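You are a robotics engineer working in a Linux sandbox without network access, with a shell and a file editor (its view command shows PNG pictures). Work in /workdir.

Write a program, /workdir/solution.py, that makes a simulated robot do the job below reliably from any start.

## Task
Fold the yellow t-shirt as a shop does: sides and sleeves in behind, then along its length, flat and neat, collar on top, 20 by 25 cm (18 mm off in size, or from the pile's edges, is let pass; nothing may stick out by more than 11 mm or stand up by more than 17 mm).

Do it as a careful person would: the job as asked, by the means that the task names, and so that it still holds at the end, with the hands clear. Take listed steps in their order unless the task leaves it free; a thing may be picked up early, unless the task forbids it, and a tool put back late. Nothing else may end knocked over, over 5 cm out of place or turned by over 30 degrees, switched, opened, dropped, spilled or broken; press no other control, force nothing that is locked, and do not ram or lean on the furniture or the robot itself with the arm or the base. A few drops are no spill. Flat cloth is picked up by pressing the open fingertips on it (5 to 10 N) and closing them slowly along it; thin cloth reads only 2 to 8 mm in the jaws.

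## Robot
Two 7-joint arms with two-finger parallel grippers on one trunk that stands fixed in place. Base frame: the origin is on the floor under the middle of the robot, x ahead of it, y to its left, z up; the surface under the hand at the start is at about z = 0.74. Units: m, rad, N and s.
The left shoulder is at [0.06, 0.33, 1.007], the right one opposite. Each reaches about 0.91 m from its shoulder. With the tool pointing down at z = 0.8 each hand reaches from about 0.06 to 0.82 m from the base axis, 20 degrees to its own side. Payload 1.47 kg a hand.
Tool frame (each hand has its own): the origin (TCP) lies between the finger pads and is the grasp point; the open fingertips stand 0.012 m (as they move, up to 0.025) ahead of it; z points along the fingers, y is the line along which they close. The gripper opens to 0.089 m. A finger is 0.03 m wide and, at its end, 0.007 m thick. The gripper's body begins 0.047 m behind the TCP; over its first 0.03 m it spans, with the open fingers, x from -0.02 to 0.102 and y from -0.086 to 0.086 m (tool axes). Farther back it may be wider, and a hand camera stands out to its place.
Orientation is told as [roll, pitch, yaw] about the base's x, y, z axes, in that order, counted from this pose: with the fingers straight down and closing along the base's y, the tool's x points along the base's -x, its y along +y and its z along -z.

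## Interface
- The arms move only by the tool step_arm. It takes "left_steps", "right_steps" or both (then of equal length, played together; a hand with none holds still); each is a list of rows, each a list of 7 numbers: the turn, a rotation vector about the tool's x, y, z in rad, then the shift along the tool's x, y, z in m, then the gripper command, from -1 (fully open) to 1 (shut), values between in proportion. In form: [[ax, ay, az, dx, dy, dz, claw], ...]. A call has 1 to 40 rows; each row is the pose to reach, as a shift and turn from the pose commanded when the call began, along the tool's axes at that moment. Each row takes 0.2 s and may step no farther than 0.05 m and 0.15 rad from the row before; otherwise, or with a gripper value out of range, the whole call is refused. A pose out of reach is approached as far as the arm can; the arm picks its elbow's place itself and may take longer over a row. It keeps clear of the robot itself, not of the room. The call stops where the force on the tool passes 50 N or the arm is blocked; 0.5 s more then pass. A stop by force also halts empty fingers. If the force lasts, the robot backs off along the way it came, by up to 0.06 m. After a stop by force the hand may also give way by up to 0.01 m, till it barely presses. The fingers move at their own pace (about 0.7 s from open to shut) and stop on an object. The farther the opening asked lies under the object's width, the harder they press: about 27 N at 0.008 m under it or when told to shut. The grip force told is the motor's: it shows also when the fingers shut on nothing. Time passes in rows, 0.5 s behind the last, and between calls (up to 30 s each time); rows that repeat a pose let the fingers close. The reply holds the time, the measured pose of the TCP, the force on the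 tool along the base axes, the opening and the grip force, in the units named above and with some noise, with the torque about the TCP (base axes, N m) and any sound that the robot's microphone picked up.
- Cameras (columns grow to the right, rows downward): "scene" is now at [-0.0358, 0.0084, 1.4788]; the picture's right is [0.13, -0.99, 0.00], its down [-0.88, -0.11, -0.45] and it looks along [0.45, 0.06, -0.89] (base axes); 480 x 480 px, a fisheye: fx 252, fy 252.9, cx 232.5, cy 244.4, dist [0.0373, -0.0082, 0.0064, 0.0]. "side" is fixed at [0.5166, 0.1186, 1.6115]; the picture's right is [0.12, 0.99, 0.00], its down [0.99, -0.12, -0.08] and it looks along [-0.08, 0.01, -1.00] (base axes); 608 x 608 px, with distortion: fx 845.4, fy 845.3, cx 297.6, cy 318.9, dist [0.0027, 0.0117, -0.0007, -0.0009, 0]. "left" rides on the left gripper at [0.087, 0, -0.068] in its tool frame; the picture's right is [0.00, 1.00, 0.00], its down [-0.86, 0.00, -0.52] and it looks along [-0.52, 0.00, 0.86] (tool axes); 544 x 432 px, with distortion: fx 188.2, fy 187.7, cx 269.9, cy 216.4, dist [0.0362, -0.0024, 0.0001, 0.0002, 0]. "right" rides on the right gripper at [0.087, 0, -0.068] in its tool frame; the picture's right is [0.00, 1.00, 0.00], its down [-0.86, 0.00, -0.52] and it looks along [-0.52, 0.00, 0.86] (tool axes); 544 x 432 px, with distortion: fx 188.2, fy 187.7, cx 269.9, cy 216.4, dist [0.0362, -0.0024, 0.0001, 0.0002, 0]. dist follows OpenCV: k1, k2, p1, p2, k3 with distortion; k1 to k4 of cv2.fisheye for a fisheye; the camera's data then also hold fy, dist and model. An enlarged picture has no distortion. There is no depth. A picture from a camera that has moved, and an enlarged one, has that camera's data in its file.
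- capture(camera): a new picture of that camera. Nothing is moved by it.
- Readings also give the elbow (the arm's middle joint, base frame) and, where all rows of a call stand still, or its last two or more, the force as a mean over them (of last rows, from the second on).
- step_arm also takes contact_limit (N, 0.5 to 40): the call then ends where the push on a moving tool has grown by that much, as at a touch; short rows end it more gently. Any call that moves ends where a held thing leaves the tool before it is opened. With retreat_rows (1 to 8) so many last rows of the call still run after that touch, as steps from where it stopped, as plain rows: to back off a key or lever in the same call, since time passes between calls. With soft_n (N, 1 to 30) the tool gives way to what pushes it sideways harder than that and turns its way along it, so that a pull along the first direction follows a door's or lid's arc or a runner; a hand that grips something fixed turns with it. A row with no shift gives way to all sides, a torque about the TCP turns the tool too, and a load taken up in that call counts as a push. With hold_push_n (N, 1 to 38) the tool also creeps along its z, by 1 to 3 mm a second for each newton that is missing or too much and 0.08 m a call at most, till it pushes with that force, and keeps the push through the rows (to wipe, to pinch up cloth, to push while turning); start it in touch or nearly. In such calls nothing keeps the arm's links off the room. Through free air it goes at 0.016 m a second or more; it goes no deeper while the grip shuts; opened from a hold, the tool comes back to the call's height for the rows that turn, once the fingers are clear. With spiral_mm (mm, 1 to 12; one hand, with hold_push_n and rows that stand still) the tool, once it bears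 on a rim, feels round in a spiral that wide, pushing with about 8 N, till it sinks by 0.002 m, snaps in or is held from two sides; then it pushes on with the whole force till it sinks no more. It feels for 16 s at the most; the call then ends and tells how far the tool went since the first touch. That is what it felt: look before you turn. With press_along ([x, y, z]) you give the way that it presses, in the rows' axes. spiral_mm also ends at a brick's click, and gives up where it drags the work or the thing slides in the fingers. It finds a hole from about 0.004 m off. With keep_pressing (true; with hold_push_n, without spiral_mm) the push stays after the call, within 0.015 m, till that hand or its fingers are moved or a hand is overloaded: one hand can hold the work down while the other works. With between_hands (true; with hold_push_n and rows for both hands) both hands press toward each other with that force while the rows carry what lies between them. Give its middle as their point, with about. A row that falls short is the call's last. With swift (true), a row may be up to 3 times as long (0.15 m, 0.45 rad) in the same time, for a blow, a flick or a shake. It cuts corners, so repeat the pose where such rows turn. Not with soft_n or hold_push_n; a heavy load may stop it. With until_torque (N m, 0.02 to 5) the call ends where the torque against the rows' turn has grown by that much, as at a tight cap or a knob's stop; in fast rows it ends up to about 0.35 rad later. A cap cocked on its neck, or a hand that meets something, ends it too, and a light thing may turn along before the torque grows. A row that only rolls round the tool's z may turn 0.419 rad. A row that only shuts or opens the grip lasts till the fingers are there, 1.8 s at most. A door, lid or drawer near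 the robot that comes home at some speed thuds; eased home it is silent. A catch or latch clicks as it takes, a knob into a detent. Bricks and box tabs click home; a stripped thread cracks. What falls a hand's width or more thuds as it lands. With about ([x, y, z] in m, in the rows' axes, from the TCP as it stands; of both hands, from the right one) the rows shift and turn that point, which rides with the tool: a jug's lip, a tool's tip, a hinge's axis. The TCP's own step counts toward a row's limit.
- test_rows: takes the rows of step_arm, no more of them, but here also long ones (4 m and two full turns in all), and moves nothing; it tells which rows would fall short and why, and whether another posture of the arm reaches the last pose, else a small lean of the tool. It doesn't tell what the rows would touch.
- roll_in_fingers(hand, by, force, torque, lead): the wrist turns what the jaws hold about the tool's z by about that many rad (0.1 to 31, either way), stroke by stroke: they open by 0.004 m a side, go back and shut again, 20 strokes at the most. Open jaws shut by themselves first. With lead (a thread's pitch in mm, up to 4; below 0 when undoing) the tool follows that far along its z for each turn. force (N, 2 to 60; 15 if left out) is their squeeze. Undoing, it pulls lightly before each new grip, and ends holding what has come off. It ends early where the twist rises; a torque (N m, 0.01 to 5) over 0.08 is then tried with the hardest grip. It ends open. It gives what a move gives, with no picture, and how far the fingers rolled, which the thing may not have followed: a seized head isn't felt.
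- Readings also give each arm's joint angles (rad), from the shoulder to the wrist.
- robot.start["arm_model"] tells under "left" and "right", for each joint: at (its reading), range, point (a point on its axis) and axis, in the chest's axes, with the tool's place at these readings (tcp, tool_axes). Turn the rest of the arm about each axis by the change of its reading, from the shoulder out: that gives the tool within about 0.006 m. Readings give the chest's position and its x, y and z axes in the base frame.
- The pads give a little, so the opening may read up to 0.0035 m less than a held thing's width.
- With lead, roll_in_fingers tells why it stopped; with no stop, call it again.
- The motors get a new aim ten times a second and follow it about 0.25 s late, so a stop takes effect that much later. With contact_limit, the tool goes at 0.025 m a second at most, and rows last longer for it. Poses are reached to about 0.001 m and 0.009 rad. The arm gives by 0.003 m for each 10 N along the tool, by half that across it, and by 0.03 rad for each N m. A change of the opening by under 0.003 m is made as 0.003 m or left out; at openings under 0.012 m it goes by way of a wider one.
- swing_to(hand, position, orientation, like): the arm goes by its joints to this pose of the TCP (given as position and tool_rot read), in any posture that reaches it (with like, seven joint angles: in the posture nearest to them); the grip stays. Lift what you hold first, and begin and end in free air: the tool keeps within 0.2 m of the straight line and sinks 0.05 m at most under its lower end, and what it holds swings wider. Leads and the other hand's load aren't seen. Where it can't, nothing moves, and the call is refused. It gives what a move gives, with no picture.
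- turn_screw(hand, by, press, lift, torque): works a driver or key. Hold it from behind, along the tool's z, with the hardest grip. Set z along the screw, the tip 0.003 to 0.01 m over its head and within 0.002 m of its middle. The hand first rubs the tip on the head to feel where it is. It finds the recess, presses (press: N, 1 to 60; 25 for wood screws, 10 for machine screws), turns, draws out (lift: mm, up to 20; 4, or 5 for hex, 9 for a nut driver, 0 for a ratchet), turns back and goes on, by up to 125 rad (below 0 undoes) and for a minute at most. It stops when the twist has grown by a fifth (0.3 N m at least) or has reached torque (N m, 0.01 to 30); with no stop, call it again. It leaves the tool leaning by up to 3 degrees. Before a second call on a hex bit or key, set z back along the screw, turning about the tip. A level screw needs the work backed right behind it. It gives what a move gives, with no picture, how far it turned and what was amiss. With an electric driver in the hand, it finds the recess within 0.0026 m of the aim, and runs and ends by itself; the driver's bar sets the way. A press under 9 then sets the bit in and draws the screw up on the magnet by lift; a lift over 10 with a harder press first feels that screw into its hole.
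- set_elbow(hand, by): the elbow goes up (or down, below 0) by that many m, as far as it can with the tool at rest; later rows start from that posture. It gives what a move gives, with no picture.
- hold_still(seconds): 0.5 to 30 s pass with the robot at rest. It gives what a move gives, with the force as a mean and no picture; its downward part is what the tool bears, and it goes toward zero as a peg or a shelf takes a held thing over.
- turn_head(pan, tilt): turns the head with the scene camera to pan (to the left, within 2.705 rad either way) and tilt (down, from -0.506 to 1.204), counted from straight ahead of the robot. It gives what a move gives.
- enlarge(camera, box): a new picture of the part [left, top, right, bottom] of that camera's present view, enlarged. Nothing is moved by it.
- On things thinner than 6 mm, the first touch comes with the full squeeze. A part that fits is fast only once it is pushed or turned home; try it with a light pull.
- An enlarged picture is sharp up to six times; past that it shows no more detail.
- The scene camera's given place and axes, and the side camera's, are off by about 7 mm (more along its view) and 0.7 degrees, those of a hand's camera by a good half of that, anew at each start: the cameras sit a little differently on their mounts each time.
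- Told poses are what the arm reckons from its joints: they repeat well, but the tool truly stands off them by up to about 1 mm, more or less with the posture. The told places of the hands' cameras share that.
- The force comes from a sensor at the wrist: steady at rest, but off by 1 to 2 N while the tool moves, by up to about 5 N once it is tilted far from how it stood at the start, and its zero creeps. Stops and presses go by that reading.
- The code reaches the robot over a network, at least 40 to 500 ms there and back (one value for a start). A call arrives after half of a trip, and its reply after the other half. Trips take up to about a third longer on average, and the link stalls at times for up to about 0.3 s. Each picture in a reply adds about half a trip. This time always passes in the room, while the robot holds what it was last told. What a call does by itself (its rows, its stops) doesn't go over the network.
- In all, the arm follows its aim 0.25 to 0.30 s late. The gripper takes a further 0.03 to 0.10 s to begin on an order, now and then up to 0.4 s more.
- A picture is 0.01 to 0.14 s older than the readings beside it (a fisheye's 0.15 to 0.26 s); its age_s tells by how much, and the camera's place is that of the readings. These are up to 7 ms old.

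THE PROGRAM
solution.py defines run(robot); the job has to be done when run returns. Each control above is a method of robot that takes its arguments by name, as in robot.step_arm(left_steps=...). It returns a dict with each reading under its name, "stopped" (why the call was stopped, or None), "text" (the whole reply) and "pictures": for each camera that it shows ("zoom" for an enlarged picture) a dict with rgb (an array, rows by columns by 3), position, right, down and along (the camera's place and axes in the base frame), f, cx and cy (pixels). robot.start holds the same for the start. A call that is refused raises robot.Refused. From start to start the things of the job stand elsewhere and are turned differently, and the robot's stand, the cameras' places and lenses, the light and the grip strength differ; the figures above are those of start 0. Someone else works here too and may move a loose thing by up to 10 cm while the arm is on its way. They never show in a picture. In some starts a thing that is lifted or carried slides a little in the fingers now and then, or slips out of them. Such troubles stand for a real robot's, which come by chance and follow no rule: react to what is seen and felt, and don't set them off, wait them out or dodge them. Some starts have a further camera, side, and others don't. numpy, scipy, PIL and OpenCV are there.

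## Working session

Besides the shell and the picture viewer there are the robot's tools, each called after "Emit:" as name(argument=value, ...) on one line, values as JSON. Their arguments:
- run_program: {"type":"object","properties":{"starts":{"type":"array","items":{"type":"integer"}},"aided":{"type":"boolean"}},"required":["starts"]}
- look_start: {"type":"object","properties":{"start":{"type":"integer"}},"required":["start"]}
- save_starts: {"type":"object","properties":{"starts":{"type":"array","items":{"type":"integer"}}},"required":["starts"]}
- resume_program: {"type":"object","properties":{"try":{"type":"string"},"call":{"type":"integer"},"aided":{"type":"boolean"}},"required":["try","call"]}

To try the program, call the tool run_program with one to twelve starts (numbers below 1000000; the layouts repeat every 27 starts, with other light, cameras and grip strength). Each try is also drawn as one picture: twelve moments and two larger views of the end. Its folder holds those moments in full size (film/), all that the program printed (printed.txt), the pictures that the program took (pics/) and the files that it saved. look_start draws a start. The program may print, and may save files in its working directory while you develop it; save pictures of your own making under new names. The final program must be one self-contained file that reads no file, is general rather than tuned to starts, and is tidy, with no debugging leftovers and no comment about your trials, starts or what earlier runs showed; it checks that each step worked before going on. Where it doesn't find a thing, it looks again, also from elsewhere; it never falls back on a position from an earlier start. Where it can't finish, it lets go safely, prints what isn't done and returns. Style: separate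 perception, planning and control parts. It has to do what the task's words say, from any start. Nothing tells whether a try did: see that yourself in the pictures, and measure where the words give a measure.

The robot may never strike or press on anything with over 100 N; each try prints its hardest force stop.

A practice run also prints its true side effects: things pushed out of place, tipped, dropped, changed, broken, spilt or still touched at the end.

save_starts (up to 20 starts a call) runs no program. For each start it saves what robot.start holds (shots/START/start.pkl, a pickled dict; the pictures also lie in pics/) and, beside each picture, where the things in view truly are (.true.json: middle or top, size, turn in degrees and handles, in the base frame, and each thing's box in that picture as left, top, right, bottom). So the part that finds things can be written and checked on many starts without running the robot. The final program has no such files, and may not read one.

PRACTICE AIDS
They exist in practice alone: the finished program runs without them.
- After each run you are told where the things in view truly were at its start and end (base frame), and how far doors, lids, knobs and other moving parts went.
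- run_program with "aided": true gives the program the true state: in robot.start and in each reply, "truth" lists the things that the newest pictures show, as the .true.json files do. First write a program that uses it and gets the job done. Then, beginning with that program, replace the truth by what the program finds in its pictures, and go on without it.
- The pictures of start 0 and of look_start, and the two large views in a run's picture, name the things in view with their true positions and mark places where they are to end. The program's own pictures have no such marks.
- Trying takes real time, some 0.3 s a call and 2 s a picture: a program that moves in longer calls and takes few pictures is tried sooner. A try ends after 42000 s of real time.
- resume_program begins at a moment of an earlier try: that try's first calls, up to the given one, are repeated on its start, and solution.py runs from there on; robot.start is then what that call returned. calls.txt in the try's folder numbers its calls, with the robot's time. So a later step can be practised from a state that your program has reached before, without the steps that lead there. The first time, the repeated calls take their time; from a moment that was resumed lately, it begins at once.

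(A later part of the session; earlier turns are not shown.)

View /workdir/dev/t.png

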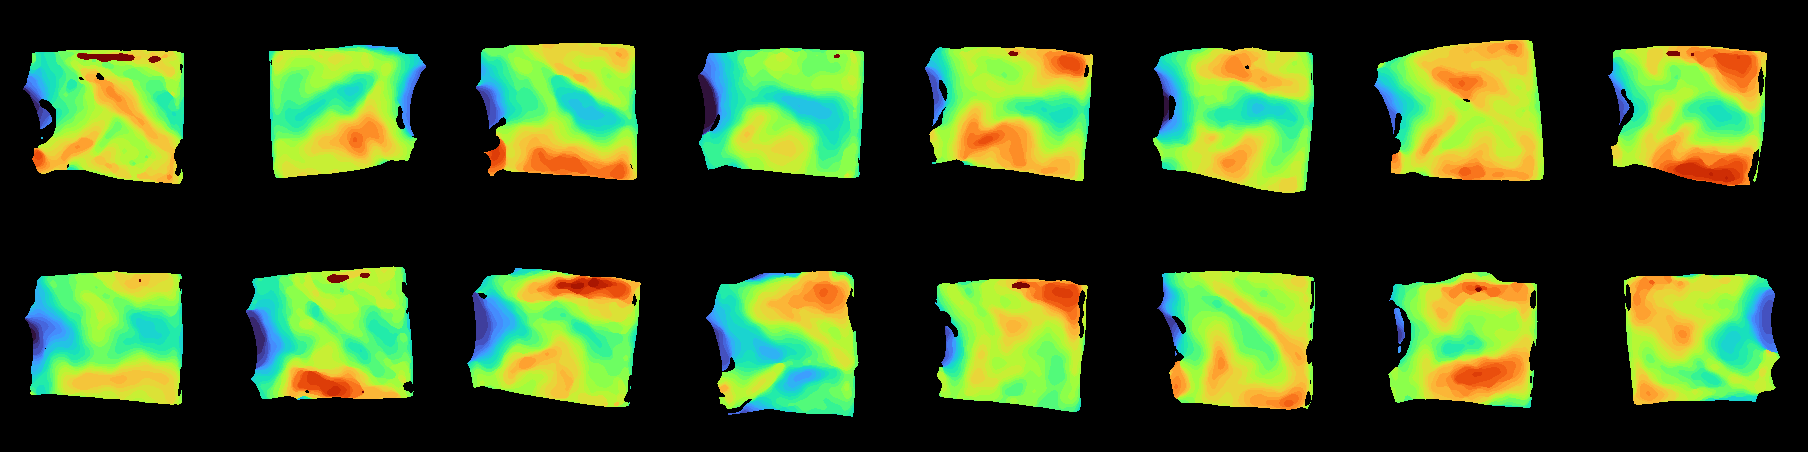

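```bash
cd /workdir; wc -l src/*; cat src/a_head.py; cat src/g_job.py
```

```text
   54 src/a_head.py
  152 src/b_views.py
  185 src/c_outline.py
  225 src/d_poses.py
  127 src/e_grips.py
  167 src/f_control.py
  315 src/g_job.py
 1225 total
"""Fold a t-shirt as a shop does, with two arms and the cameras on the head and hands.

The heap is opened by hanging it from its corners. Taken by a shoulder and a hem
corner, the shirt is laid face down, which also folds one side in. The other side is
folded over it, and last the collar end over the hem end.

Parts: perception (pictures to outlines), planning (outlines to poses), control (poses
to robot calls) and the job itself. Units are m, rad and N, in the robot's base frame.
"""
from contextlib import suppress
from dataclasses import dataclass, replace

import cv2
import numpy as np
from scipy.ndimage import gaussian_filter1d, maximum_filter1d
from scipy.optimize import least_squares
from scipy.spatial import cKDTree
from scipy.spatial.transform import Rotation

HANDS = ("left", "right")
SIDE = {"left": 1, "right": -1}
OTHER = {"left": "right", "right": "left"}
NOMINAL_TABLE_Z = 0.74
FOLDED_WIDTH, FOLDED_LENGTH = 0.20, 0.25
SIZE_TOLERANCE, STICK_OUT_TOLERANCE = 0.018, 0.011


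class Setback(Exception):
    """A step did not work; the shirt has to be looked at afresh."""


def unit(v):
    v = np.asarray(v, float)
    return v / (np.linalg.norm(v, axis=-1, keepdims=True) + 1e-12)


def heading(angle):
    return np.array([np.cos(angle), np.sin(angle)])


def angle_of(v):
    return float(np.arctan2(v[1], v[0]))


def turn_2d(angle):
    return np.column_stack([heading(angle), heading(angle + np.pi / 2)])


def wrap(angle, period=2 * np.pi):
    return (angle + period / 2) % period - period / 2


def distance(a, b):
    return np.linalg.norm(np.asarray(a) - np.asarray(b), axis=-1)


# ======================================================================================
# The job
# ======================================================================================

class Folder:
    """Looks at the shirt, does the step that its state calls for, and looks again."""
    MOST_STEPS, MOST_SECONDS, MOST_FLIPS = 30, 900, 4
    STRIP_WIDTH = 0.191
    SIDE_ARC = 0.65
    SIDE_ALLOWANCE = 0.012
    LENGTH_ARC = 0.09
    OVERHANG = 0.072
    FOLD_X = 0.41
    TAUT_EASE = 0.008
    FLANKS, TWIST = (False, True, False), -0.8

    def __init__(self, robot):
        self.robot = robot
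        self.arms = Arms(robot)
        self.eyes = Eyes(robot)
        self.table = None
        self.along = None  # from the collar to the hem, once the shirt lies face down
        self.flips_left = self.MOST_FLIPS  # before the shirt is drawn out afresh
        self.openings = 0
        self.alarms = 0  # how often in a row a close look has disagreed with the survey

    # ---- getting ready and looking

    def go_home(self):
        first, second = sorted(HANDS, key=lambda hand: -SIDE[hand] * self.arms.pose[hand][1])
        done = self.arms.swing(first, park_pose(first))
        self.arms.swing(second, park_pose(second))
        if not done:
            self.arms.swing(first, park_pose(first))
        self.arms.park()

    def search_with_head(self, find):
        for pan, tilt in ((0.0, 0.9), (0.5, 0.9), (-0.5, 0.9), (0.0, 1.2), (0.0, 0.6)):
            self.robot.turn_head(pan=pan, tilt=tilt)
            found = find()
            if found is not None:
                return found
        raise Setback("the table or the shirt is not to be seen")

    def prepare(self):
        """Finds the table, feels its height and calibrates the hands' cameras on its edges."""
        self.go_home()
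        table = self.search_with_head(lambda: find_table(self.eyes.picture("scene")))
        heap = self.search_with_head(lambda: self.eyes.from_head(table))
        x = max(table.near + 0.1, 0.42)
        hand = "right" if heap.centre[1] > 0 else "left"
        table.z = self.arms.feel_table(hand, (x, 0.36 * SIDE[hand])) or table.z
        pictures = []
        for ahead, height, yaw, lean in ((0.08, 0.33, 1.2, 0.0), (0.0, 0.15, 1.2, 0.0), (0.0, 0.15, 0.0, 0.3),
                                         (0.0, 0.15, -1.2, 0.0), (0.08, 0.33, -1.2, 0.0), (0.08, 0.36, 0.0, 0.5)):
            self.arms.move({hand: [reachable(hand, make_pose(
                (x + ahead, 0.32 * SIDE[hand]), table.z + height, yaw * SIDE[hand], (lean, 0.0),
                FULL_OPENING))] for hand in HANDS})
            pictures += [(hand, self.eyes.picture(hand)) for hand in HANDS]
        self.eyes.mounts, self.table = calibrate_mounts(pictures, table)

    def look_from_above(self, hand, centre):
        """The shirt's outline by one hand's camera, which moves on if it is off the mark."""
        other = self.arms.pose[OTHER[hand]]
        for _ in range(2):
            aim = np.array(centre)
            aim[1] = SIDE[hand] * max(SIDE[hand] * aim[1], SIDE[hand] * other[1] + 0.28)
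            self.arms.move({hand: [view_pose(hand, aim, self.table.z + 0.52)]})
            outline = self.eyes.from_above(hand, centre, self.table.z + 0.005)
            if outline is None:
                break
            if outline.sure.mean() > 0.93 or distance(outline.centre, centre) < 0.07:
                break
            centre = outline.centre
        if outline is None:
            raise Setback("the shirt is not under the camera")
        return outline

    def survey(self):
        """The outline of the shirt lying free."""
        self.arms.park()
        rough = self.eyes.from_head(self.table) or self.search_with_head(lambda: self.eyes.from_head(self.table))
        centre = (rough.points.min(0) + rough.points.max(0)) / 2
        return self.look_from_above("left" if centre[1] > 0 else "right", centre)

    # ---- taking hold

    def plan_pinches(self, grips):
        if any(grip is None for grip in grips.values()):
            raise Setback("a place to pinch does not show")
        pinches = {hand: pinch_pose(hand, grip, self.table.z) for hand, grip in grips.items()}
        if any(pinch is None for pinch in pinches.values()):
            raise Setback("a place to pinch is out of reach")
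        return pinches

    def confirm(self, hand, grip, outline):
        """The grip as the hovering hand sees it; a Setback if the shirt has been moved."""
        close = self.eyes.close_up(hand, grip.point, self.table.z + 0.004)
        near = [] if close is None else close.points[close.sure & (distance(close.points, grip.point) < 0.07)]
        off = np.median(cKDTree(outline.points).query(near)[0]) if len(near) >= 5 else 0.04
        if off > 0.012 * (1 + self.alarms):
            self.alarms += 1
            raise Setback("the shirt is not where it was seen")
        if close is None:
            return grip
        if grip.at_corner:
            corner = close.corner_near(grip.point, 0.02, 0.3)
            point = corner and corner.point
        else:
            point = close.crossing(grip.point, grip.outward, 0.015)
        return grip if point is None else replace(grip, point=point)

    def take(self, grips, outline, pinches=None):
        """Pinches the grips; returns by hand the direction from the inner to the outer finger."""
        plan = pinches or self.plan_pinches
        routes = {hand: [park_pose(hand)] for hand in HANDS if not self.arms.holds_cloth(hand)}
        routes.update({hand: [hover_pose(hand, pinch)] for hand, pinch in plan(grips).items()})
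        self.arms.move(routes)
        for hand in grips:
            self.arms.unwind(hand, [1.7, np.inf, 1.7] + [np.inf] * 4)
        grips = {hand: self.confirm(hand, grip, outline) for hand, grip in grips.items()}
        self.alarms, lines, missing = 0, {}, grips
        for tries_left in (1, 0):
            pinches = plan(missing)
            lines.update({hand: closing_line(pinches[hand], missing[hand]) for hand in missing})
            self.arms.pinch(pinches, lines)
            missing = {hand: replace(grip, point=grip.point - 0.012 * grip.outward)
                       for hand, grip in missing.items() if not self.arms.holds_cloth(hand)}
            if not missing or not tries_left:
                break
            self.arms.release(dict.fromkeys(missing, np.zeros(2)), lift=0.03)
        self.arms.check_holds(grips)
        return lines

    def carry(self, routes, **options):
        self.arms.move(routes, **options)
        self.arms.check_holds(routes)

    def pull_taut(self, most):
        """Draws the hands apart until the cloth between them pulls, then eases off."""
        line = unit(middle_and_line(self.arms.pose)[1][:2])

        def apart(by):
            return {hand: [reachable(hand, shifted(self.arms.pose[hand], SIDE[hand] * by * line))]
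                    for hand in HANDS}

        if self.arms.move(apart(most), step=0.005, contact_limit=2.0):
            self.carry(apart(-self.TAUT_EASE))

    # ---- opening the heap

    def trail_out(self, hand):
        """Hangs the shirt from one hand and draws it out toward the other hand's side."""
        x, z, side = max(self.table.near + 0.175, 0.50), self.table.z, SIDE[hand]
        self.carry({hand: [reachable(hand, make_pose((x, y * side), z + height, bearing(hand, (x, y * side)) + twist))
                           for y, height, twist in ((self.arms.pose[hand][1] * side, 0.22, 0.0), (0.38, 0.50, self.TWIST),
                                                    (0.41, 0.63, self.TWIST), (0.15, 0.33, self.TWIST),
                                                    (-0.10, 0.09, self.TWIST / 2), (-0.21, 0.02, 0.0))]})
        self.arms.release({hand: np.array([0.0, -0.03 * side])})
        return self.look_from_above(hand, (x, 0.05 * side))

    def hang_and_lay(self, lays, y, length, slack):
        """Hangs the shirt from both hands, to either side of `y`, and lays it out toward the robot."""
        heights = {hand: self.table.z + lay.rise + length + 0.05 for hand, lay in lays.items()}
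        self.carry(plan_hoist(self.arms.pose, y, heights, {hand: lay.yaw for hand, lay in lays.items()}))
        self.pull_taut(slack)
        self.carry(plan_lay(self.arms.pose, lays, self.table.z, length))

    def open_out(self, outline, fit):
        """Draws the shirt out by one corner, then hangs it by both ends and lays it down."""
        self.along, self.flips_left = None, self.MOST_FLIPS
        hand, grip = outermost_grip(outline, fit, self.table)
        for tries_left in (2, 1, 0):
            self.take({hand: grip}, outline)
            outline = self.trail_out(hand)
            way = np.array([0.0, SIDE[hand]])
            grip = corner_grip(farthest_corner(outline, way))
            if np.ptp(outline.points @ way) > 0.45 or not tries_left:
                break
        by_flank, self.openings = self.FLANKS[self.openings % 3], self.openings + 1
        self.take(by_hand(end_grips(outline, way, by_flank)), outline)
        span = distance(*(self.arms.pose[hand][:2] for hand in HANDS))
        lays = dict.fromkeys(HANDS, Lay(max(self.table.near + 0.06, 0.35)))
        self.hang_and_lay(lays, -0.08 * SIDE[hand], 0.42, np.clip((0.6 - span) / 2, 0.01, 0.08))
        self.arms.release({hand: np.array([0.0, 0.035 * SIDE[hand]]) for hand in HANDS})

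    # ---- folding

    def lay_by_side(self, outline, fit, face_up):
        """Turns the shirt over. The held side falls on top: from face up, on the back.

        The hem is held farther from the middle than the shoulder, so its hand runs ahead to keep
        the shirt straight, and then turns back to lay that end of the flap."""
        hem = side_grip(outline, fit)
        folds = face_up and is_at_hem(hem, fit)
        spare = 0.0 if folds else TURNING_SHOULDER_U - FOLDING_SHOULDER_U
        hem_hand = "left" if fit.direction((0, 1))[1] > 0 else "right"
        other, side, self.along = OTHER[hem_hand], SIDE[hem_hand], None
        lines = self.take({hem_hand: hem, other: shoulder_grip(outline, fit, FOLDING_SHOULDER_U + spare)}, outline)
        end_x = max(self.table.near + 0.055, self.FOLD_X)
        yaw = self.arms.pose[hem_hand][YAW] - angle_of(lines[hem_hand])
        lays = {hem_hand: Lay(end_x - HEM_LEAD + spare, HEM_RISE - spare, yaw), other: Lay(end_x)}
        self.hang_and_lay(lays, -0.075 * side * folds, 0.395, 0.04)
        pose = self.arms.pose[hem_hand]
        landing = make_pose(pose[:2] + [HEM_RETURN - 2 * spare, 0.0], self.table.z + 0.018, yaw)
        self.carry({hem_hand: plan_arc(hem_hand, pose, landing, HEM_ARC)[1::2]})
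        self.arms.release({hem_hand: np.array([0.03, 0.0]), other: np.array([0.0, -0.035 * side])})
        if folds:
            self.along = np.array([0.0, side])

    def fold_a_side(self, outline, fit):
        """Goes on with a smooth shirt whose far side shows; returns False if it is given up."""
        face_up = outline.shows_print(fit.place(PRINT_MIDDLE))
        fold = None if face_up or self.along is None else near_fold(outline, fit)
        if fold is not None and sleeve_grip(outline, fit) is not None and is_at_hem(side_grip(outline, fit), fit):
            self.fold_second_side(outline, fit, *fold)
            return True
        self.flips_left -= not face_up
        if self.flips_left > 0:
            self.lay_by_side(outline, fit, face_up)
        return self.flips_left > 0

    def fold_second_side(self, outline, fit, near_point, normal):
        """Carries the far sleeve and hem corner over a line parallel to the first fold."""
        self.along = fit.direction((0, 1))
        sleeve, side = sleeve_grip(outline, fit), side_grip(outline, fit)
        grips = by_hand([sleeve, side])
        lines = self.take(grips, outline)
        pleat = np.clip(SLEEVE_TIP[0] - 0.025 - abs(fit.local(sleeve.point)[0]), 0.0, 0.04)
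        fold, routes, wipes = near_point + (self.STRIP_WIDTH + self.SIDE_ALLOWANCE / 2) * normal, {}, {}
        for hand, grip in grips.items():
            pull, height = (pleat, 0.028) if grip is sleeve else (0.0, 0.015)
            start = shifted(self.arms.pose[hand], pull * normal, 0.012)
            landing, line = flap_landing(start, lines[hand], fold, normal, self.table.z + height)
            routes[hand] = [reachable(hand, start),
                            *plan_arc(hand, start, landing, self.SIDE_ARC * (start[:2] - fold) @ normal)]
            wipes[hand] = -0.035 * line
        self.carry(routes, step=0.03)
        self.arms.release(wipes)

    def fold_length(self, outline, box):
        """Carries the collar's end over to the hem."""
        collar = box.centre - box.along * box.length / 2
        far_hand = "left" if box.along[1] < 0 else "right"
        offsets = {far_hand: 0.077, OTHER[far_hand]: -0.077}
        grips = {hand: edge_grip(outline, collar + offset * box.across, -box.along, 0.05)
                 for hand, offset in offsets.items()}
        self.take(grips, outline, lambda grips: plan_end_pinches(grips, far_hand, self.table.z))
        fold, routes = box.centre + box.along * self.OVERHANG / 2, {}
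        for hand in grips:
            pose = self.arms.pose[hand]
            landing = end_landing(hand, pose, mirrored(pose[:2], fold, box.along), self.table.z + 0.022, hand == far_hand)
            routes[hand] = plan_arc(hand, pose, landing, self.LENGTH_ARC)
        self.carry(routes, step=0.035)
        self.arms.release(dict.fromkeys(grips, 0.04 * box.along))
        self.arms.park([OTHER[far_hand]])

    def step(self):
        """Does the next step; returns True when there is none left."""
        outline = self.survey()
        box = None if self.along is None else fit_box(outline, self.along)
        if is_pile(box):
            print(f"folded to {box.width:.3f} by {box.length:.3f} m, stick-out {box.stick_out:.3f}")
            return True
        if is_strip(box):
            self.fold_length(outline, box)
            return False
        fit = fit_pattern(outline)
        if not (far_side_shows(outline, fit) and self.fold_a_side(outline, fit)):
            self.open_out(outline, fit)
        return False

    def let_go(self):
        """Sets down on the table whatever is held, then lifts the hands clear and parks them."""
        arms = self.arms
        held = [hand for hand in HANDS if arms.holds_cloth(hand)]
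        shut = [hand for hand in HANDS if hand not in held and arms.pose[hand][OPENING] == 0]
        with suppress(Setback):
            if shut:
                arms.release(dict.fromkeys(shut, np.zeros(2)))
            arms.park([hand for hand in HANDS if hand not in held])
        with suppress(Setback):
            if any(arms.pose[hand][2] > self.table.z + 0.06 for hand in held):
                x = max(self.table.near + 0.15, 0.5)
                arms.move({hand: [make_pose((x, 0.2 * SIDE[hand]), self.table.z + 0.05)] for hand in held})
        with suppress(Setback):
            if held:
                arms.release(dict.fromkeys(held, np.zeros(2)))
        try:
            arms.park()
        except Setback:
            with suppress(Setback):
                self.go_home()

    def run(self):
        for _ in range(self.MOST_STEPS):
            try:
                if self.table is None:
                    self.prepare()
                if self.step():
                    self.arms.park()
                    return
            except Setback as setback:
                print("Setback:", setback)
                self.let_go()
            if self.arms.reading["t"] > self.MOST_SECONDS:
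                break
        self.let_go()
        print("Not done: the shirt is not folded.")


def run(robot):
    Folder(robot).run()
```

```bash
cd /workdir; cat src/b_views.py src/c_outline.py
```

```text
# ======================================================================================
# Perception
# ======================================================================================

def project(picture, points):
    """Pixels at which base-frame points show in a picture."""
    offset = np.asarray(points, float) - picture["position"]
    x, y, z = (offset @ np.asarray(picture[axis]) for axis in ("right", "down", "along"))
    k = picture.get("dist")
    if picture.get("model") == "fisheye":
        radius = np.hypot(x, y) + 1e-12
        angle = np.arctan2(radius, z)
        scale = angle * np.polyval([*k[::-1], 1.0], angle ** 2) / radius
        u, v = x * scale, y * scale
    else:
        u, v = x / np.maximum(z, 1e-3), y / np.maximum(z, 1e-3)
        if k is not None:
            r2 = np.minimum(u * u + v * v, 6.0)
            gain = np.polyval([k[4], k[1], k[0], 1.0], r2)
            u, v = (u * gain + 2 * k[2] * u * v + k[3] * (r2 + 2 * u * u),
                    v * gain + 2 * k[3] * u * v + k[2] * (r2 + 2 * v * v))
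    return np.stack([picture["f"] * u + picture["cx"],
                     picture.get("fy", picture["f"]) * v + picture["cy"]], -1)


def camera_axes(picture):
    return np.column_stack([picture[axis] for axis in ("right", "down", "along")])


def corrected(picture, mount_error):
    """The picture with its camera turned and shifted on its mount (in its own axes)."""
    axes = camera_axes(picture)
    right, down, along = (axes @ Rotation.from_rotvec(mount_error[:3]).as_matrix()).T
    return dict(picture, right=right, down=down, along=along,
                position=picture["position"] + axes @ mount_error[3:])


def largest_part(mask):
    count, labels, stats, _ = cv2.connectedComponentsWithStats(mask.astype(np.uint8))
    if count < 2:
        return np.zeros(mask.shape, bool)
    return labels == 1 + np.argmax(stats[1:, cv2.CC_STAT_AREA])


def morph(mask, operation, size):
    kernel = cv2.getStructuringElement(cv2.MORPH_ELLIPSE, (size, size))
    return cv2.morphologyEx(mask.astype(np.uint8), operation, kernel) > 0


def blur(image, sigma):
    return cv2.GaussianBlur(image.astype(np.float32), (0, 0), sigma)


class TopView:
    """A picture redrawn as a map of a level plane: rows run along x, columns along y."""

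    def __init__(self, picture, z, centre, half_size, cell=0.002):
        self.cell = cell
        self.origin = np.asarray(centre[:2], float) - half_size
        rows, columns = np.broadcast_to(2 * np.asarray(half_size) / cell, 2).astype(int)
        xy = self.place(np.moveaxis(np.indices((rows, columns)), 0, -1))
        pixels = project(picture, np.dstack([xy, np.full((rows, columns), z)])).astype(np.float32)
        self.rgb = cv2.remap(picture["rgb"], pixels, None, cv2.INTER_LINEAR)
        red, green, blue = np.moveaxis(blur(self.rgb, 0.8), -1, 0)
        total = red + green + blue + 20
        self.yellow = ((green - blue) / total > 0.16) & (green > 0.5 * red) & (total > 90)
        self.blueness = (blue - red) / total
        self.mat = (self.blueness > 0.04) & (total > 130)

    def place(self, cells):
        return self.origin + np.asarray(cells, float) * self.cell

    def sample(self, layer, points):
        cells = np.round((np.asarray(points) - self.origin) / self.cell).astype(int)
        cells = np.clip(cells, 0, np.array(layer.shape) - 1)
        return layer[cells[..., 0], cells[..., 1]]


MAT_COLOUR = np.array([0.76, 1.0, 1.18])


def colour_gains(picture):
    """Gains that take a camera's colour cast out, judged by the mat before the robot, or None."""
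    colours = TopView(picture, NOMINAL_TABLE_Z, (0.62, 0.0), (0.14, 0.42), cell=0.004).rgb.reshape(-1, 3)
    red, _, blue = colours.T.astype(float)
    bare = (blue > 0.85 * red) & (blue > 40)
    if bare.sum() < 500:
        return None
    gains = MAT_COLOUR / np.median(colours[bare], axis=0)
    return np.clip(gains / gains[1], 0.8, 1.25)


@dataclass
class Table:
    near: float
    far: float
    z: float = NOMINAL_TABLE_Z


def find_table(picture):
    """The table's near and far edges, roughly, or None."""
    view = TopView(picture, NOMINAL_TABLE_Z, (0.75, 0.0), (0.65, 0.9), cell=0.004)
    top = view.place(np.argwhere(largest_part(morph(view.mat, cv2.MORPH_OPEN, 5))))
    if len(top) * view.cell ** 2 < 0.2:
        return None
    return Table(*np.percentile(top[:, 0], [0.5, 99.5]))


def table_edge_points(picture, table, edge_x, outward):
    """Points of the mat's near (outward -1) or far (+1) edge, as this picture places them."""
    view = TopView(picture, table.z, (edge_x, picture["position"][1]), (0.07, 0.4), cell=0.001)
    points = []
    for column in range(5, view.mat.shape[1] - 5, 10):
        profile = view.blueness[:, column - 3:column + 4].mean(1)
        drop = -outward * gaussian_filter1d(profile, 2.5, order=1)
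        row = 12 + int(np.argmax(drop[12:-12]))
        inside, outside = profile[row - 8 * outward], profile[row + 8 * outward]
        if inside > 0.04 and outside < -0.04 and not view.yellow[row + 8 * outward, column]:
            points.append([*view.place((row, column)), table.z])
    return np.reshape(points, (-1, 3))


def calibrate_mounts(pictures, table):
    """How each hand's camera sits on its mount: all views must agree on the table's edges.

    Returns the mount errors by hand and the table with its edges refined."""
    sights = []
    for hand, picture in pictures:
        for edge, (edge_x, outward) in enumerate([(table.near, -1), (table.far, 1)]):
            points = table_edge_points(picture, table, edge_x, outward)
            if len(points) >= 12:
                rays = (points - picture["position"]) @ camera_axes(picture)
                sights.append((HANDS.index(hand), edge, picture, rays))
    spread = np.tile([0.007] * 3 + [0.004] * 3, 2)

    def misfit(x):
        parts = [x[:12] / spread, (x[12:14] - [table.near, table.far]) / 0.05, x[14:] / 0.05]
        for hand, edge, picture, rays in sights:
            camera = corrected(picture, x[6 * hand:6 * hand + 6])
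            rays, eye = rays @ camera_axes(camera).T, camera["position"]
            hits = eye + rays * (table.z - eye[2]) / rays[:, 2:]
            off = hits[:, 0] - x[12 + edge] - x[14 + edge] * hits[:, 1]
            parts.append(off / (0.003 + 0.006 * distance(hits, eye)))
        return np.concatenate(parts)

    first = np.r_[np.zeros(12), table.near, table.far, 0, 0]
    x = least_squares(misfit, first, loss="soft_l1", x_scale=0.01).x
    if np.abs(x[:12] / spread).max() > 4:
        x = first
    return {"left": x[:6], "right": x[6:12]}, Table(x[12], x[13], table.z)


def resample(polygon, spacing):
    """Evenly spaced points of a closed polygon, counter-clockwise, with outward normals."""
    polygon = np.asarray(polygon, float)
    if cv2.contourArea(polygon.astype(np.float32), True) < 0:
        polygon = polygon[::-1]
    closed = np.vstack([polygon, polygon[:1]])
    run = np.r_[0, np.cumsum(distance(closed[1:], closed[:-1]))]
    marks = np.linspace(0, run[-1], max(8, int(run[-1] / spacing)), endpoint=False)
    points = np.column_stack([np.interp(marks, run, axis) for axis in closed.T])
    tangents = unit(gaussian_filter1d(points, 0.006 / spacing, axis=0, order=1, mode="wrap"))
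    return points, tangents[:, ::-1] * [1, -1]


@dataclass
class Corner:
    point: np.ndarray
    outward: np.ndarray
    bend: float


class Outline:
    """The shirt's border in one view. Only where the table shows beside it is it `sure`."""
    SPACING = 0.004

    def __init__(self, view, mask):
        contours, _ = cv2.findContours(mask.astype(np.uint8), cv2.RETR_EXTERNAL,
                                       cv2.CHAIN_APPROX_NONE)
        border = max(contours, key=len)
        self.view = view
        self.mask = cv2.fillPoly(np.zeros(mask.shape, np.uint8), [border], 1) > 0
        self.filling = view.place(np.argwhere(self.mask))
        self.area = len(self.filling) * view.cell ** 2
        self.centre = self.filling.mean(0)
        self.points, self.normals = resample(view.place(border[:, 0, ::-1]), self.SPACING)
        self.sure = np.any([view.sample(view.mat, self.points + gap * self.normals)
                            for gap in (0.005, 0.009, 0.014, 0.02)], axis=0)

    def corners(self, least_bend=0.6):
        """Places where the border bends outward sharply."""
        before = unit(self.points - np.roll(self.points, 7, 0))
        after = unit(np.roll(self.points, -7, 0) - self.points)
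        bend = np.arctan2(before[:, 0] * after[:, 1] - before[:, 1] * after[:, 0],
                          (before * after).sum(1))
        peaks = (bend == maximum_filter1d(bend, 13, mode="wrap")) & (bend > least_bend)
        clear = ~maximum_filter1d(~self.sure, 5, mode="wrap")
        return [Corner(self.points[i], unit(before[i] - after[i]), bend[i])
                for i in np.flatnonzero(peaks & clear)]

    def corner_near(self, point, radius, least_bend=0.6):
        near = [c for c in self.corners(least_bend) if distance(c.point, point) < radius]
        return min(near, key=lambda c: distance(c.point, point), default=None)

    def crossing(self, point, outward, radius):
        """Where the line through a point along `outward` leaves the shirt, or None."""
        along, across = ((self.points - point) @ turn_2d(angle_of(outward))).T
        near = (self.sure & (np.abs(across) < 0.012) & (np.abs(along) < radius)
                & (self.normals @ outward > 0.3))
        return point + outward * np.median(along[near]) if near.any() else None

    def shows_print(self, place):
        """Whether the cloth round a place bears the red print of the shirt's front."""
        inner = morph(self.mask, cv2.MORPH_ERODE, 9)
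        near = distance(self.view.place(np.moveaxis(np.indices(inner.shape), 0, -1)), place) < 0.07
        if not (inner & near).any():
            return False
        red, green, _ = np.moveaxis(np.log(blur(self.view.rgb, 0.8) + 8), -1, 0)
        # Light and shade change the cloth's hue too; the plain cloth shows by how much.
        plain = inner & ~near
        light = np.clip(green, *np.percentile(green[plain], [0.2, 99.8]))
        redness = red - green - np.polyval(np.polyfit(light[plain], (red - green)[plain], 2), light)
        redness -= blur(redness * inner, 12) / (blur(inner, 12) + 1e-6)
        printed = inner & near & (redness > 0.05) & (green > np.median(green[inner & near]) - 0.8)
        return printed.sum() * self.view.cell ** 2 > 8e-5


def find_outline(picture, z, centre, half_size, cell=0.002):
    view = TopView(picture, z, centre, half_size, cell)
    mask = largest_part(morph(morph(view.yellow, cv2.MORPH_OPEN, 3), cv2.MORPH_CLOSE, 3))
    return Outline(view, mask) if mask.sum() * cell ** 2 > 0.001 else None


# The shirt's pattern: u across from its middle, v along from the top of the collar.
HALF_PATTERN = np.array([(0.0, 0.017), (0.053, 0.0), (0.063, 0.012), (0.165, 0.057), (0.26, 0.126),
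                         (0.207, 0.205), (0.17, 0.195), (0.168, 0.464), (0.0, 0.464)])
PRINT_MIDDLE = (0.0, 0.16)
SHOULDER, SLEEVE_TIP, HEM_CORNER = HALF_PATTERN[[3, 4, 7]]
PATTERN, PATTERN_NORMALS = resample(np.vstack([HALF_PATTERN, HALF_PATTERN[-2:0:-1] * [-1, 1]]), 0.008)


@dataclass
class Fit:
    """The pattern laid over an outline, and which of its points the outline bears out."""
    angle: float
    origin: np.ndarray
    matched: np.ndarray

    def direction(self, uv):
        return np.asarray(uv, float) @ turn_2d(self.angle).T

    def place(self, uv):
        return self.origin + self.direction(uv)

    def local(self, xy):
        return (np.asarray(xy) - self.origin) @ turn_2d(self.angle)

    @property
    def far_side(self):
        """The sign of u on the side away from the robot."""
        return 1 if np.cos(self.angle) > 0 else -1

    def share(self, side, u_range, v_range):
        """How much of that stretch of the pattern's border is borne out."""
        u, v = PATTERN[:, 0] * side, PATTERN[:, 1]
        part = (u_range[0] <= u) & (u <= u_range[1]) & (v_range[0] <= v) & (v <= v_range[1])
        return self.matched[part].mean()


def refine_fit(points, normals, angle, origin):
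    """Pull the pattern onto border points that are near and face the same way."""
    tree = cKDTree(np.hstack([points, 0.022 * normals]))
    for radius in (0.03, 0.025, 0.02, 0.02, 0.016, 0.016, 0.016):
        turn = turn_2d(angle)
        placed, facing = origin + PATTERN @ turn.T, PATTERN_NORMALS @ turn.T
        gap, nearest = tree.query(np.hstack([placed, 0.022 * facing]))
        matched = gap < radius
        arm, normal = placed[matched] - origin, facing[matched]
        slopes = np.column_stack([normal, arm[:, 0] * normal[:, 1] - arm[:, 1] * normal[:, 0]])
        misses = ((points[nearest[matched]] - placed[matched]) * normal).sum(1)
        step = np.linalg.solve(slopes.T @ slopes + np.diag([0.5, 0.5, 0.02]), slopes.T @ misses)
        origin, angle = origin + step[:2], angle + step[2]
    return Fit(wrap(angle), origin, matched)


def fit_pattern(outline):
    """The best placing of the pattern on a shirt that lies at least partly flat, or None."""
    points, normals = outline.points[outline.sure], outline.normals[outline.sure]
    if len(points) < 30:
        return None
    guesses = []
    for angle in np.arange(-np.pi, np.pi, 0.1):
        turn = turn_2d(angle)
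        i, j = np.nonzero(PATTERN_NORMALS @ turn.T @ normals[::2].T > 0.96)
        origins = points[::2][j] - PATTERN[i] @ turn.T - outline.centre
        votes, xs, ys = np.histogram2d(*origins.T, bins=80, range=[(-0.6, 0.6)] * 2)
        votes = cv2.GaussianBlur(votes, (3, 3), 0.7)
        row, column = np.unravel_index(np.argmax(votes), votes.shape)
        guesses.append((votes.max(), angle, outline.centre + [xs[row], ys[column]] + 0.0075))
    guesses.sort(key=lambda guess: -guess[0])
    fits = [refine_fit(points, normals, angle, origin) for _, angle, origin in guesses[:14]]
    return max(fits, key=lambda fit: fit.matched.sum())


@dataclass
class Box:
    """A rectangle about a folded shirt; `along` points from the collar's end to the other."""
    centre: np.ndarray
    along: np.ndarray
    width: float
    length: float
    stick_out: float

    @property
    def across(self):
        """Square to `along`, away from the robot."""
        across = self.along[::-1] * [1, -1]
        return across if across[0] > 0 else -across


def fit_box(outline, rough_along):
    """The rectangle that the long sides of a folded shirt run along."""
    angle = angle_of(rough_along)
    for _ in range(3):
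        local = (outline.points - outline.centre) @ turn_2d(angle)
        facing = outline.normals @ heading(angle + np.pi / 2)
        sides = [local[side * facing > 0.85] for side in (-1, 1)]
        if min(map(len, sides)) < 10:
            return None
        angle += np.mean([np.polyfit(*side.T, 1)[0] for side in sides])
    low, high = (np.median(side[:, 1]) for side in sides)
    first, last = np.percentile(local[:, 0], [1, 99])
    centre = outline.centre + turn_2d(angle) @ [(first + last) / 2, (low + high) / 2]
    stick_out = max(local[:, 1].max() - high, low - local[:, 1].min())
    return Box(centre, heading(angle), high - low, last - first, stick_out)
```

```bash
cd /workdir; cat src/d_poses.py src/e_grips.py
```

```text
# ======================================================================================
# Planning
# ======================================================================================
# A pose is [x, y, z, yaw, lean x, lean y, opening]. x, y, z lie midway between the
# fingertips. At yaw 0 the fingers close along y and the camera is on the far side. The
# lean is the level direction in which the fingers point, times their angle from plumb.

YAW, LEAN, OPENING = 3, slice(4, 6), 6
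FULL_OPENING, PINCH_OPENING = 0.089, 0.045
PINCH_TILT = 0.06  # brings the outer finger down on the table while the inner one is on cloth
FINGERS_DOWN = np.diag([1.0, -1.0, -1.0])
CAMERA_IN_TOOL = np.array([0.087, 0.0, -0.068])
WRIST_REACH, MOST_LEAN = 0.63, 0.95


def tool_axes(pose):
    lean = Rotation.from_rotvec([pose[5], -pose[4], 0.0])
    return (lean * Rotation.from_rotvec([0.0, 0.0, pose[YAW]])).as_matrix() @ FINGERS_DOWN


def tips_ahead(opening):
    """How far the fingertips stand ahead of the TCP; they swing on links."""
    return np.sqrt(0.055 ** 2 - (opening / 2 - 0.0089) ** 2) - 0.030


def tcp_of(pose):
    return pose[:3] - tool_axes(pose)[:, 2] * tips_ahead(pose[OPENING])


def shoulder_of(hand):
    return np.array([0.06, 0.33 * SIDE[hand], 1.007])


def bearing(hand, point):
    return angle_of(np.asarray(point[:2]) - shoulder_of(hand)[:2])


def in_reach(hand, pose, spare=0.0):
    fingers = tool_axes(pose)[:, 2]
    wrist = tcp_of(pose) - 0.247 * fingers - shoulder_of(hand)
    axial = wrist @ fingers
    return np.hypot(axial, np.linalg.norm(wrist - axial * fingers) - 0.076) < WRIST_REACH - spare


def make_pose(xy, z, yaw=0.0, lean=(0.0, 0.0), opening=0.0):
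    return np.array([*xy[:2], z, yaw, *lean, opening], float)


def shifted(pose, xy=(0.0, 0.0), up=0.0, opening=None):
    moved = pose + [*xy, up, 0, 0, 0, 0]
    if opening is not None:
        moved[OPENING] = opening
    return moved


def leaned(hand, pose, direction=None, spare=0.0):
    """The pose, leaned just enough (away from the shoulder by default) to be in reach, or None."""
    direction = heading(bearing(hand, pose)) if direction is None else direction
    pose = pose.copy()
    while not in_reach(hand, pose, spare):
        pose[LEAN] += 0.02 * direction
        if np.linalg.norm(pose[LEAN]) > MOST_LEAN:
            return None
    return pose


def reachable(hand, pose, spare=0.012):
    """The pose, leaned and if need be drawn toward the robot until it is in reach."""
    for _ in range(50):
        found = leaned(hand, pose, spare=spare)
        if found is not None:
            return found
        pose = shifted(pose, -0.01 * heading(bearing(hand, pose)))
    raise Setback("a pose is out of reach")


def park_pose(hand):
    return make_pose((0.42, 0.50 * SIDE[hand]), 1.03, opening=FULL_OPENING)


def view_pose(hand, centre, camera_z):
    """Puts the hand's camera over a place, with the fingers out of the way."""
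    pose = make_pose(centre, camera_z, lean=(0.33, 0.0), opening=FULL_OPENING)
    pose[:3] -= tool_axes(pose) @ (CAMERA_IN_TOOL - [0, 0, tips_ahead(FULL_OPENING)])
    pose[0] = max(pose[0], 0.40)
    while not in_reach(hand, pose, spare=0.012):
        pose = shifted(pose, -0.01 * heading(bearing(hand, pose)))
    return pose


@dataclass
class Grip:
    """A place on the shirt's border to pinch: one finger outside it, one `bite` inside."""
    point: np.ndarray
    outward: np.ndarray
    at_corner: bool = False
    bite: float = 0.026

    @property
    def held(self):
        """The spot of cloth that ends up at the fingertips."""
        return self.point - self.bite * self.outward


def pinch_pose(hand, grip, table_z):
    """Open fingers set down astride the border, or None if that is out of reach.

    Far from the shoulder the tool has to lean, which it can only do about the line of
    closing; that line is then turned as little as will do."""
    ahead = bearing(hand, grip.point)
    off = wrap(angle_of(grip.outward) + np.pi / 2 - ahead, np.pi)
    for share in np.linspace(1, 0, 11):
        yaw = ahead + share * off
        outward = heading(yaw + np.pi / 2)
        outward *= np.sign(heading(ahead + off + np.pi / 2) @ grip.outward)
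        inner = grip.held if share == 1 else grip.point - 0.012 * grip.outward - 0.016 * outward
        pose = make_pose(inner + outward * PINCH_OPENING / 2, table_z, yaw, -PINCH_TILT * outward,
                         PINCH_OPENING)
        pose = leaned(hand, pose, heading(yaw), spare=0.008)
        lean = np.inf if pose is None else abs(pose[LEAN] @ heading(yaw))
        if lean < 0.45 + 0.35 * (1 - abs(share * off) / (np.pi / 2)):
            return shifted(pose, up=0.010 * np.sin(lean))
    return None


def closing_line(pose, grip):
    """The level direction from the inner finger to the outer one."""
    line = heading(pose[YAW] + np.pi / 2)
    return line if line @ (pose[:2] - grip.held) > 0 else -line


def hover_pose(hand, pinch):
    return reachable(hand, shifted(pinch, up=0.085))


def middle_and_line(poses):
    return (poses["left"][:3] + poses["right"][:3]) / 2, poses["left"][:3] - poses["right"][:3]


def farthest_out(hand, y, z):
    pose = make_pose((0.9, y), z)
    while pose[0] > 0.5 and leaned(hand, pose, spare=0.012) is None:
        pose[0] -= 0.005
    return pose


def plan_hoist(poses, y, heights, yaws):
    """From any two holds to side by side about `y`, as far out as both arms reach."""
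    middle, line = middle_and_line(poses)
    span = np.linalg.norm(line)
    goals = {hand: farthest_out(hand, y + SIDE[hand] * span / 2, heights[hand]) for hand in HANDS}
    goal, goal_line = middle_and_line(goals)
    goal[0] -= abs(goal_line[0]) / 2
    routes = {hand: [] for hand in HANDS}
    for rise, share in ((0.2, 0.0), (0.55, 0.33), (0.85, 0.66), (1.0, 1.0)):
        between = np.r_[span * heading((1 - share) * angle_of(line) + share * np.pi / 2), rise * goal_line[2]]
        for hand in HANDS:
            place = middle + (goal - middle) * [share, share, rise] + SIDE[hand] * between / 2
            yaw = (1 - share) * poses[hand][YAW] + share * yaws[hand]
            routes[hand].append(reachable(hand, make_pose(place, place[2], yaw)))
    return routes


@dataclass
class Lay:
    """One hand's part in laying the shirt: its extra height while that hangs, its yaw, where it ends."""
    end_x: float
    rise: float = 0.0
    yaw: float = 0.0


def plan_lay(poses, lays, table_z, length):
    """Down and toward the robot, so that the `length` of cloth that hangs is drawn out on the table."""
    start_x = min(farthest_out(hand, poses[hand][1], table_z + lay.rise + length - 0.02)[0]
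                  for hand, lay in lays.items())
    stages = ((0.0, length - 0.02, 1.0), (0.5, 0.56 * length, 0.85), (0.87, 0.06, 0.4), (1.0, 0.018, 0.2))
    return {hand: [reachable(hand, make_pose((start_x + share * (lay.end_x - start_x), poses[hand][1]),
                                             table_z + height + risen * lay.rise, lay.yaw))
                   for share, height, risen in stages] for hand, lay in lays.items()}


def plan_arc(hand, pose, landing, height):
    """Carries a held edge over a fold line to the pose `landing`."""
    return [reachable(hand, shifted(pose + (1 - np.cos(angle)) / 2 * (landing - pose), up=height * np.sin(angle)))
            for angle in np.linspace(0, np.pi, 9)[1:]]


def mirrored(point, line_point, normal):
    return point - 2 * ((point - line_point) @ normal) * normal


def flap_landing(pose, line, fold, normal, z):
    """Where a pinch that closed along `line` ends when its flap is turned over, and its new line.

    The fingers end pointing at the fold, so that the bit they hold falls away from it."""
    turn = 2 * wrap(angle_of(normal) - angle_of(line))
    line = heading(angle_of(line) + turn)
    return make_pose(mirrored(pose[:2], fold, normal), z + 0.01 * LANDING_LEAN, pose[YAW] + turn, LANDING_LEAN * line), line


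NEAR_HAND_LEAN, LANDING_LEAN = 0.6, 0.35
END_LEAN = (0.17, 0.5)


def plan_end_pinches(grips, far_hand, table_z):
    """Pinches side by side on the strip's end; the near hand leans in under the far one's arm."""
    pinches = {}
    for hand, grip in grips.items():
        pose = None if grip is None else pinch_pose(hand, grip, table_z)
        if pose is None:
            raise Setback("the collar's end is out of reach")
        if hand != far_hand:
            lean = pose[LEAN] @ heading(pose[YAW])
            pose[LEAN] += max(NEAR_HAND_LEAN - lean, 0.0) * heading(pose[YAW])
            pose[2] = table_z + 0.010 * np.sin(max(lean, NEAR_HAND_LEAN))
        pinches[hand] = pose
    return pinches


def end_landing(hand, pose, place, z, is_far):
    if is_far:
        return make_pose(place, z, pose[YAW])
    return make_pose(place, z, 0.0, (END_LEAN[0], -END_LEAN[1] * SIDE[hand]))


# To lay the shirt by one side, its shoulder is held this far from the middle. The body hangs
# from the inner end of the pinched ridge, which is where the fold comes to lie. Merely to turn
# the shirt over it is held farther out, so that the sleeve won't hide the print.
FOLDING_SHOULDER_U, TURNING_SHOULDER_U = 0.125, 0.139
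SIDE_BITE, SLEEVE_BITE = 0.02, 0.02
HEM_RISE, HEM_LEAD, HEM_RETURN, HEM_ARC = 0.045, 0.075, 0.125, 0.035


def corner_grip(corner):
    return Grip(corner.point, corner.outward, at_corner=True, bite=0.03)


def by_hand(grips):
    return dict(zip(HANDS, sorted(grips, key=lambda grip: -grip.point[1])))


def is_sleeve_tip(corner, fit):
    if fit is None or fit.matched.mean() < 0.36:
        return False
    u, v = fit.local(corner.point)
    return distance((abs(u), v), SLEEVE_TIP) < 0.03 and fit.share(np.sign(u), (0.1, 0.3), (0.0, 0.21)) > 0.6


def outermost_grip(outline, fit, table):
    """The hand and the grip for a sleeve's tip, or else a square corner that sticks far out."""
    def merit(corner):
        return (distance(corner.point, outline.centre) - 0.03 * abs(corner.bend - np.pi / 2)
                + 0.15 * is_sleeve_tip(corner, fit))

    for corner in sorted(outline.corners(0.4), key=merit, reverse=True):
        for hand in sorted(HANDS, key=lambda hand: -SIDE[hand] * corner.point[1]):
            grip = corner_grip(corner)
            if corner.point[0] > table.near + 0.01 and pinch_pose(hand, grip, table.z) is not None:
                return hand, grip
    raise Setback("no corner of the shirt is in reach")


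def farthest_corner(outline, way):
    corners = [c for c in outline.corners(0.5) if (c.point - outline.centre) @ way > 0.08]
    if not corners:
        raise Setback("no corner shows at the shirt's end")
    return max(corners, key=lambda c: c.point @ way + 0.02 * c.bend)


def end_grips(outline, way, by_flank):
    """For a shirt drawn out by one corner, grips on that corner and on the end that trails `way`.

    Corners may lie on each other at the trailing tip; `by_flank` takes that end where it is widest."""
    tip, leading = (farthest_corner(outline, sign * way) for sign in (1, -1))
    flanks = [c for c in outline.corners() if by_flank and 0.04 < (tip.point - c.point) @ way < 0.17]
    across = [abs((c.point - leading.point) @ way[::-1]) for c in flanks]
    trailing = flanks[np.argmax(across)] if max(across, default=0.0) > 0.06 else tip
    return corner_grip(leading), corner_grip(trailing)


def edge_grip(outline, point, outward, radius, **options):
    border = outline.crossing(point, outward, radius)
    return None if border is None else Grip(border, outward, **options)


def shoulder_grip(outline, fit, u=TURNING_SHOULDER_U):
    place = (u * fit.far_side, np.interp(u, *HALF_PATTERN[2:5].T))
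    return edge_grip(outline, fit.place(place), fit.direction((0, -1)), 0.045)


def side_grip(outline, fit):
    """On the far side's edge, as close to the hem as that edge runs on; None if little of it shows."""
    u, v = (fit.local(outline.points) * [fit.far_side, 1]).T
    outward = fit.direction((fit.far_side, 0))
    on_edge = (outline.sure & (np.abs(u - HEM_CORNER[0]) < 0.045) & (v > 0.22) & (v < HEM_CORNER[1] + 0.04)
               & (outline.normals @ outward > 0.82))
    order = np.flatnonzero(on_edge)[np.argsort(v[on_edge])]
    runs = np.split(order, 1 + np.flatnonzero(distance(outline.points[order[1:]], outline.points[order[:-1]]) > 0.02))
    edge = max(runs, key=len)
    if len(edge) * outline.SPACING < 0.07 or v[edge[-1]] < 0.33:
        return None
    return edge_grip(outline, outline.points[edge[-1]] - fit.direction((0, 0.018)), outward, 0.02, bite=SIDE_BITE)


def is_at_hem(grip, fit):
    return fit.local(grip.point)[1] > HEM_CORNER[1] - 0.055


def sleeve_grip(outline, fit):
    """On the far sleeve's upper edge, close to its tip; None unless the sleeve lies out."""
    flip = np.array([fit.far_side, 1])
    tip = outline.points[np.argmax(fit.local(outline.points) @ (unit([1.0, -0.2]) * flip))]
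    if distance(fit.local(tip), SLEEVE_TIP * flip) > 0.055 or abs(fit.local(tip)[0]) < 0.215:
        return None
    edge = unit(tip - fit.place(SHOULDER * flip))
    return edge_grip(outline, tip - 0.025 * edge, edge[::-1] * [1, -1] * fit.far_side, 0.03, bite=SLEEVE_BITE)


def far_side_shows(outline, fit):
    """Whether the far shoulder and side can be told, with the body spread between them."""
    return (fit is not None and abs(np.cos(fit.angle)) > 0.45 and outline.area > 0.085
            and fit.matched.mean() > 0.33 and fit.share(fit.far_side, (0.0, 0.3), (0.0, 0.5)) > 0.5
            and side_grip(outline, fit) is not None and shoulder_grip(outline, fit) is not None)


def near_fold(outline, fit):
    """A point of the near side's fold line and its normal (away from the robot), or None."""
    local = fit.local(outline.points) * [-fit.far_side, 1]
    border = local[outline.sure & (local[:, 0] > 0) & (local[:, 1] > 0.07) & (local[:, 1] < 0.42)]
    if len(border) < 50:
        return None
    line = np.polyfit(border[:, 1], border[:, 0], 1)
    ends = np.array([(np.polyval(line, v), v) for v in (0.07, 0.42)])
    bulge = border[:, 0] - np.polyval(line, border[:, 1])
    if np.abs(ends[:, 0] - FOLDED_WIDTH / 2).max() > 0.035 or np.abs(bulge).max() > 0.02:
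        return None
    first, last = fit.place(ends * [-fit.far_side, 1])
    normal = unit(last - first)[::-1] * [1, -1]
    return (first + last) / 2, normal * np.sign(normal[0])


def is_strip(box):
    """Whether both sides are folded in and the length is still to be folded."""
    return (box is not None and abs(box.width - FOLDED_WIDTH) < 0.035
            and abs(box.length - HEM_CORNER[1]) < 0.04 and box.stick_out < 0.025)


def is_pile(box):
    return (box is not None and abs(box.width - FOLDED_WIDTH) < 0.05
            and abs(box.length - FOLDED_LENGTH) < 0.05)
```

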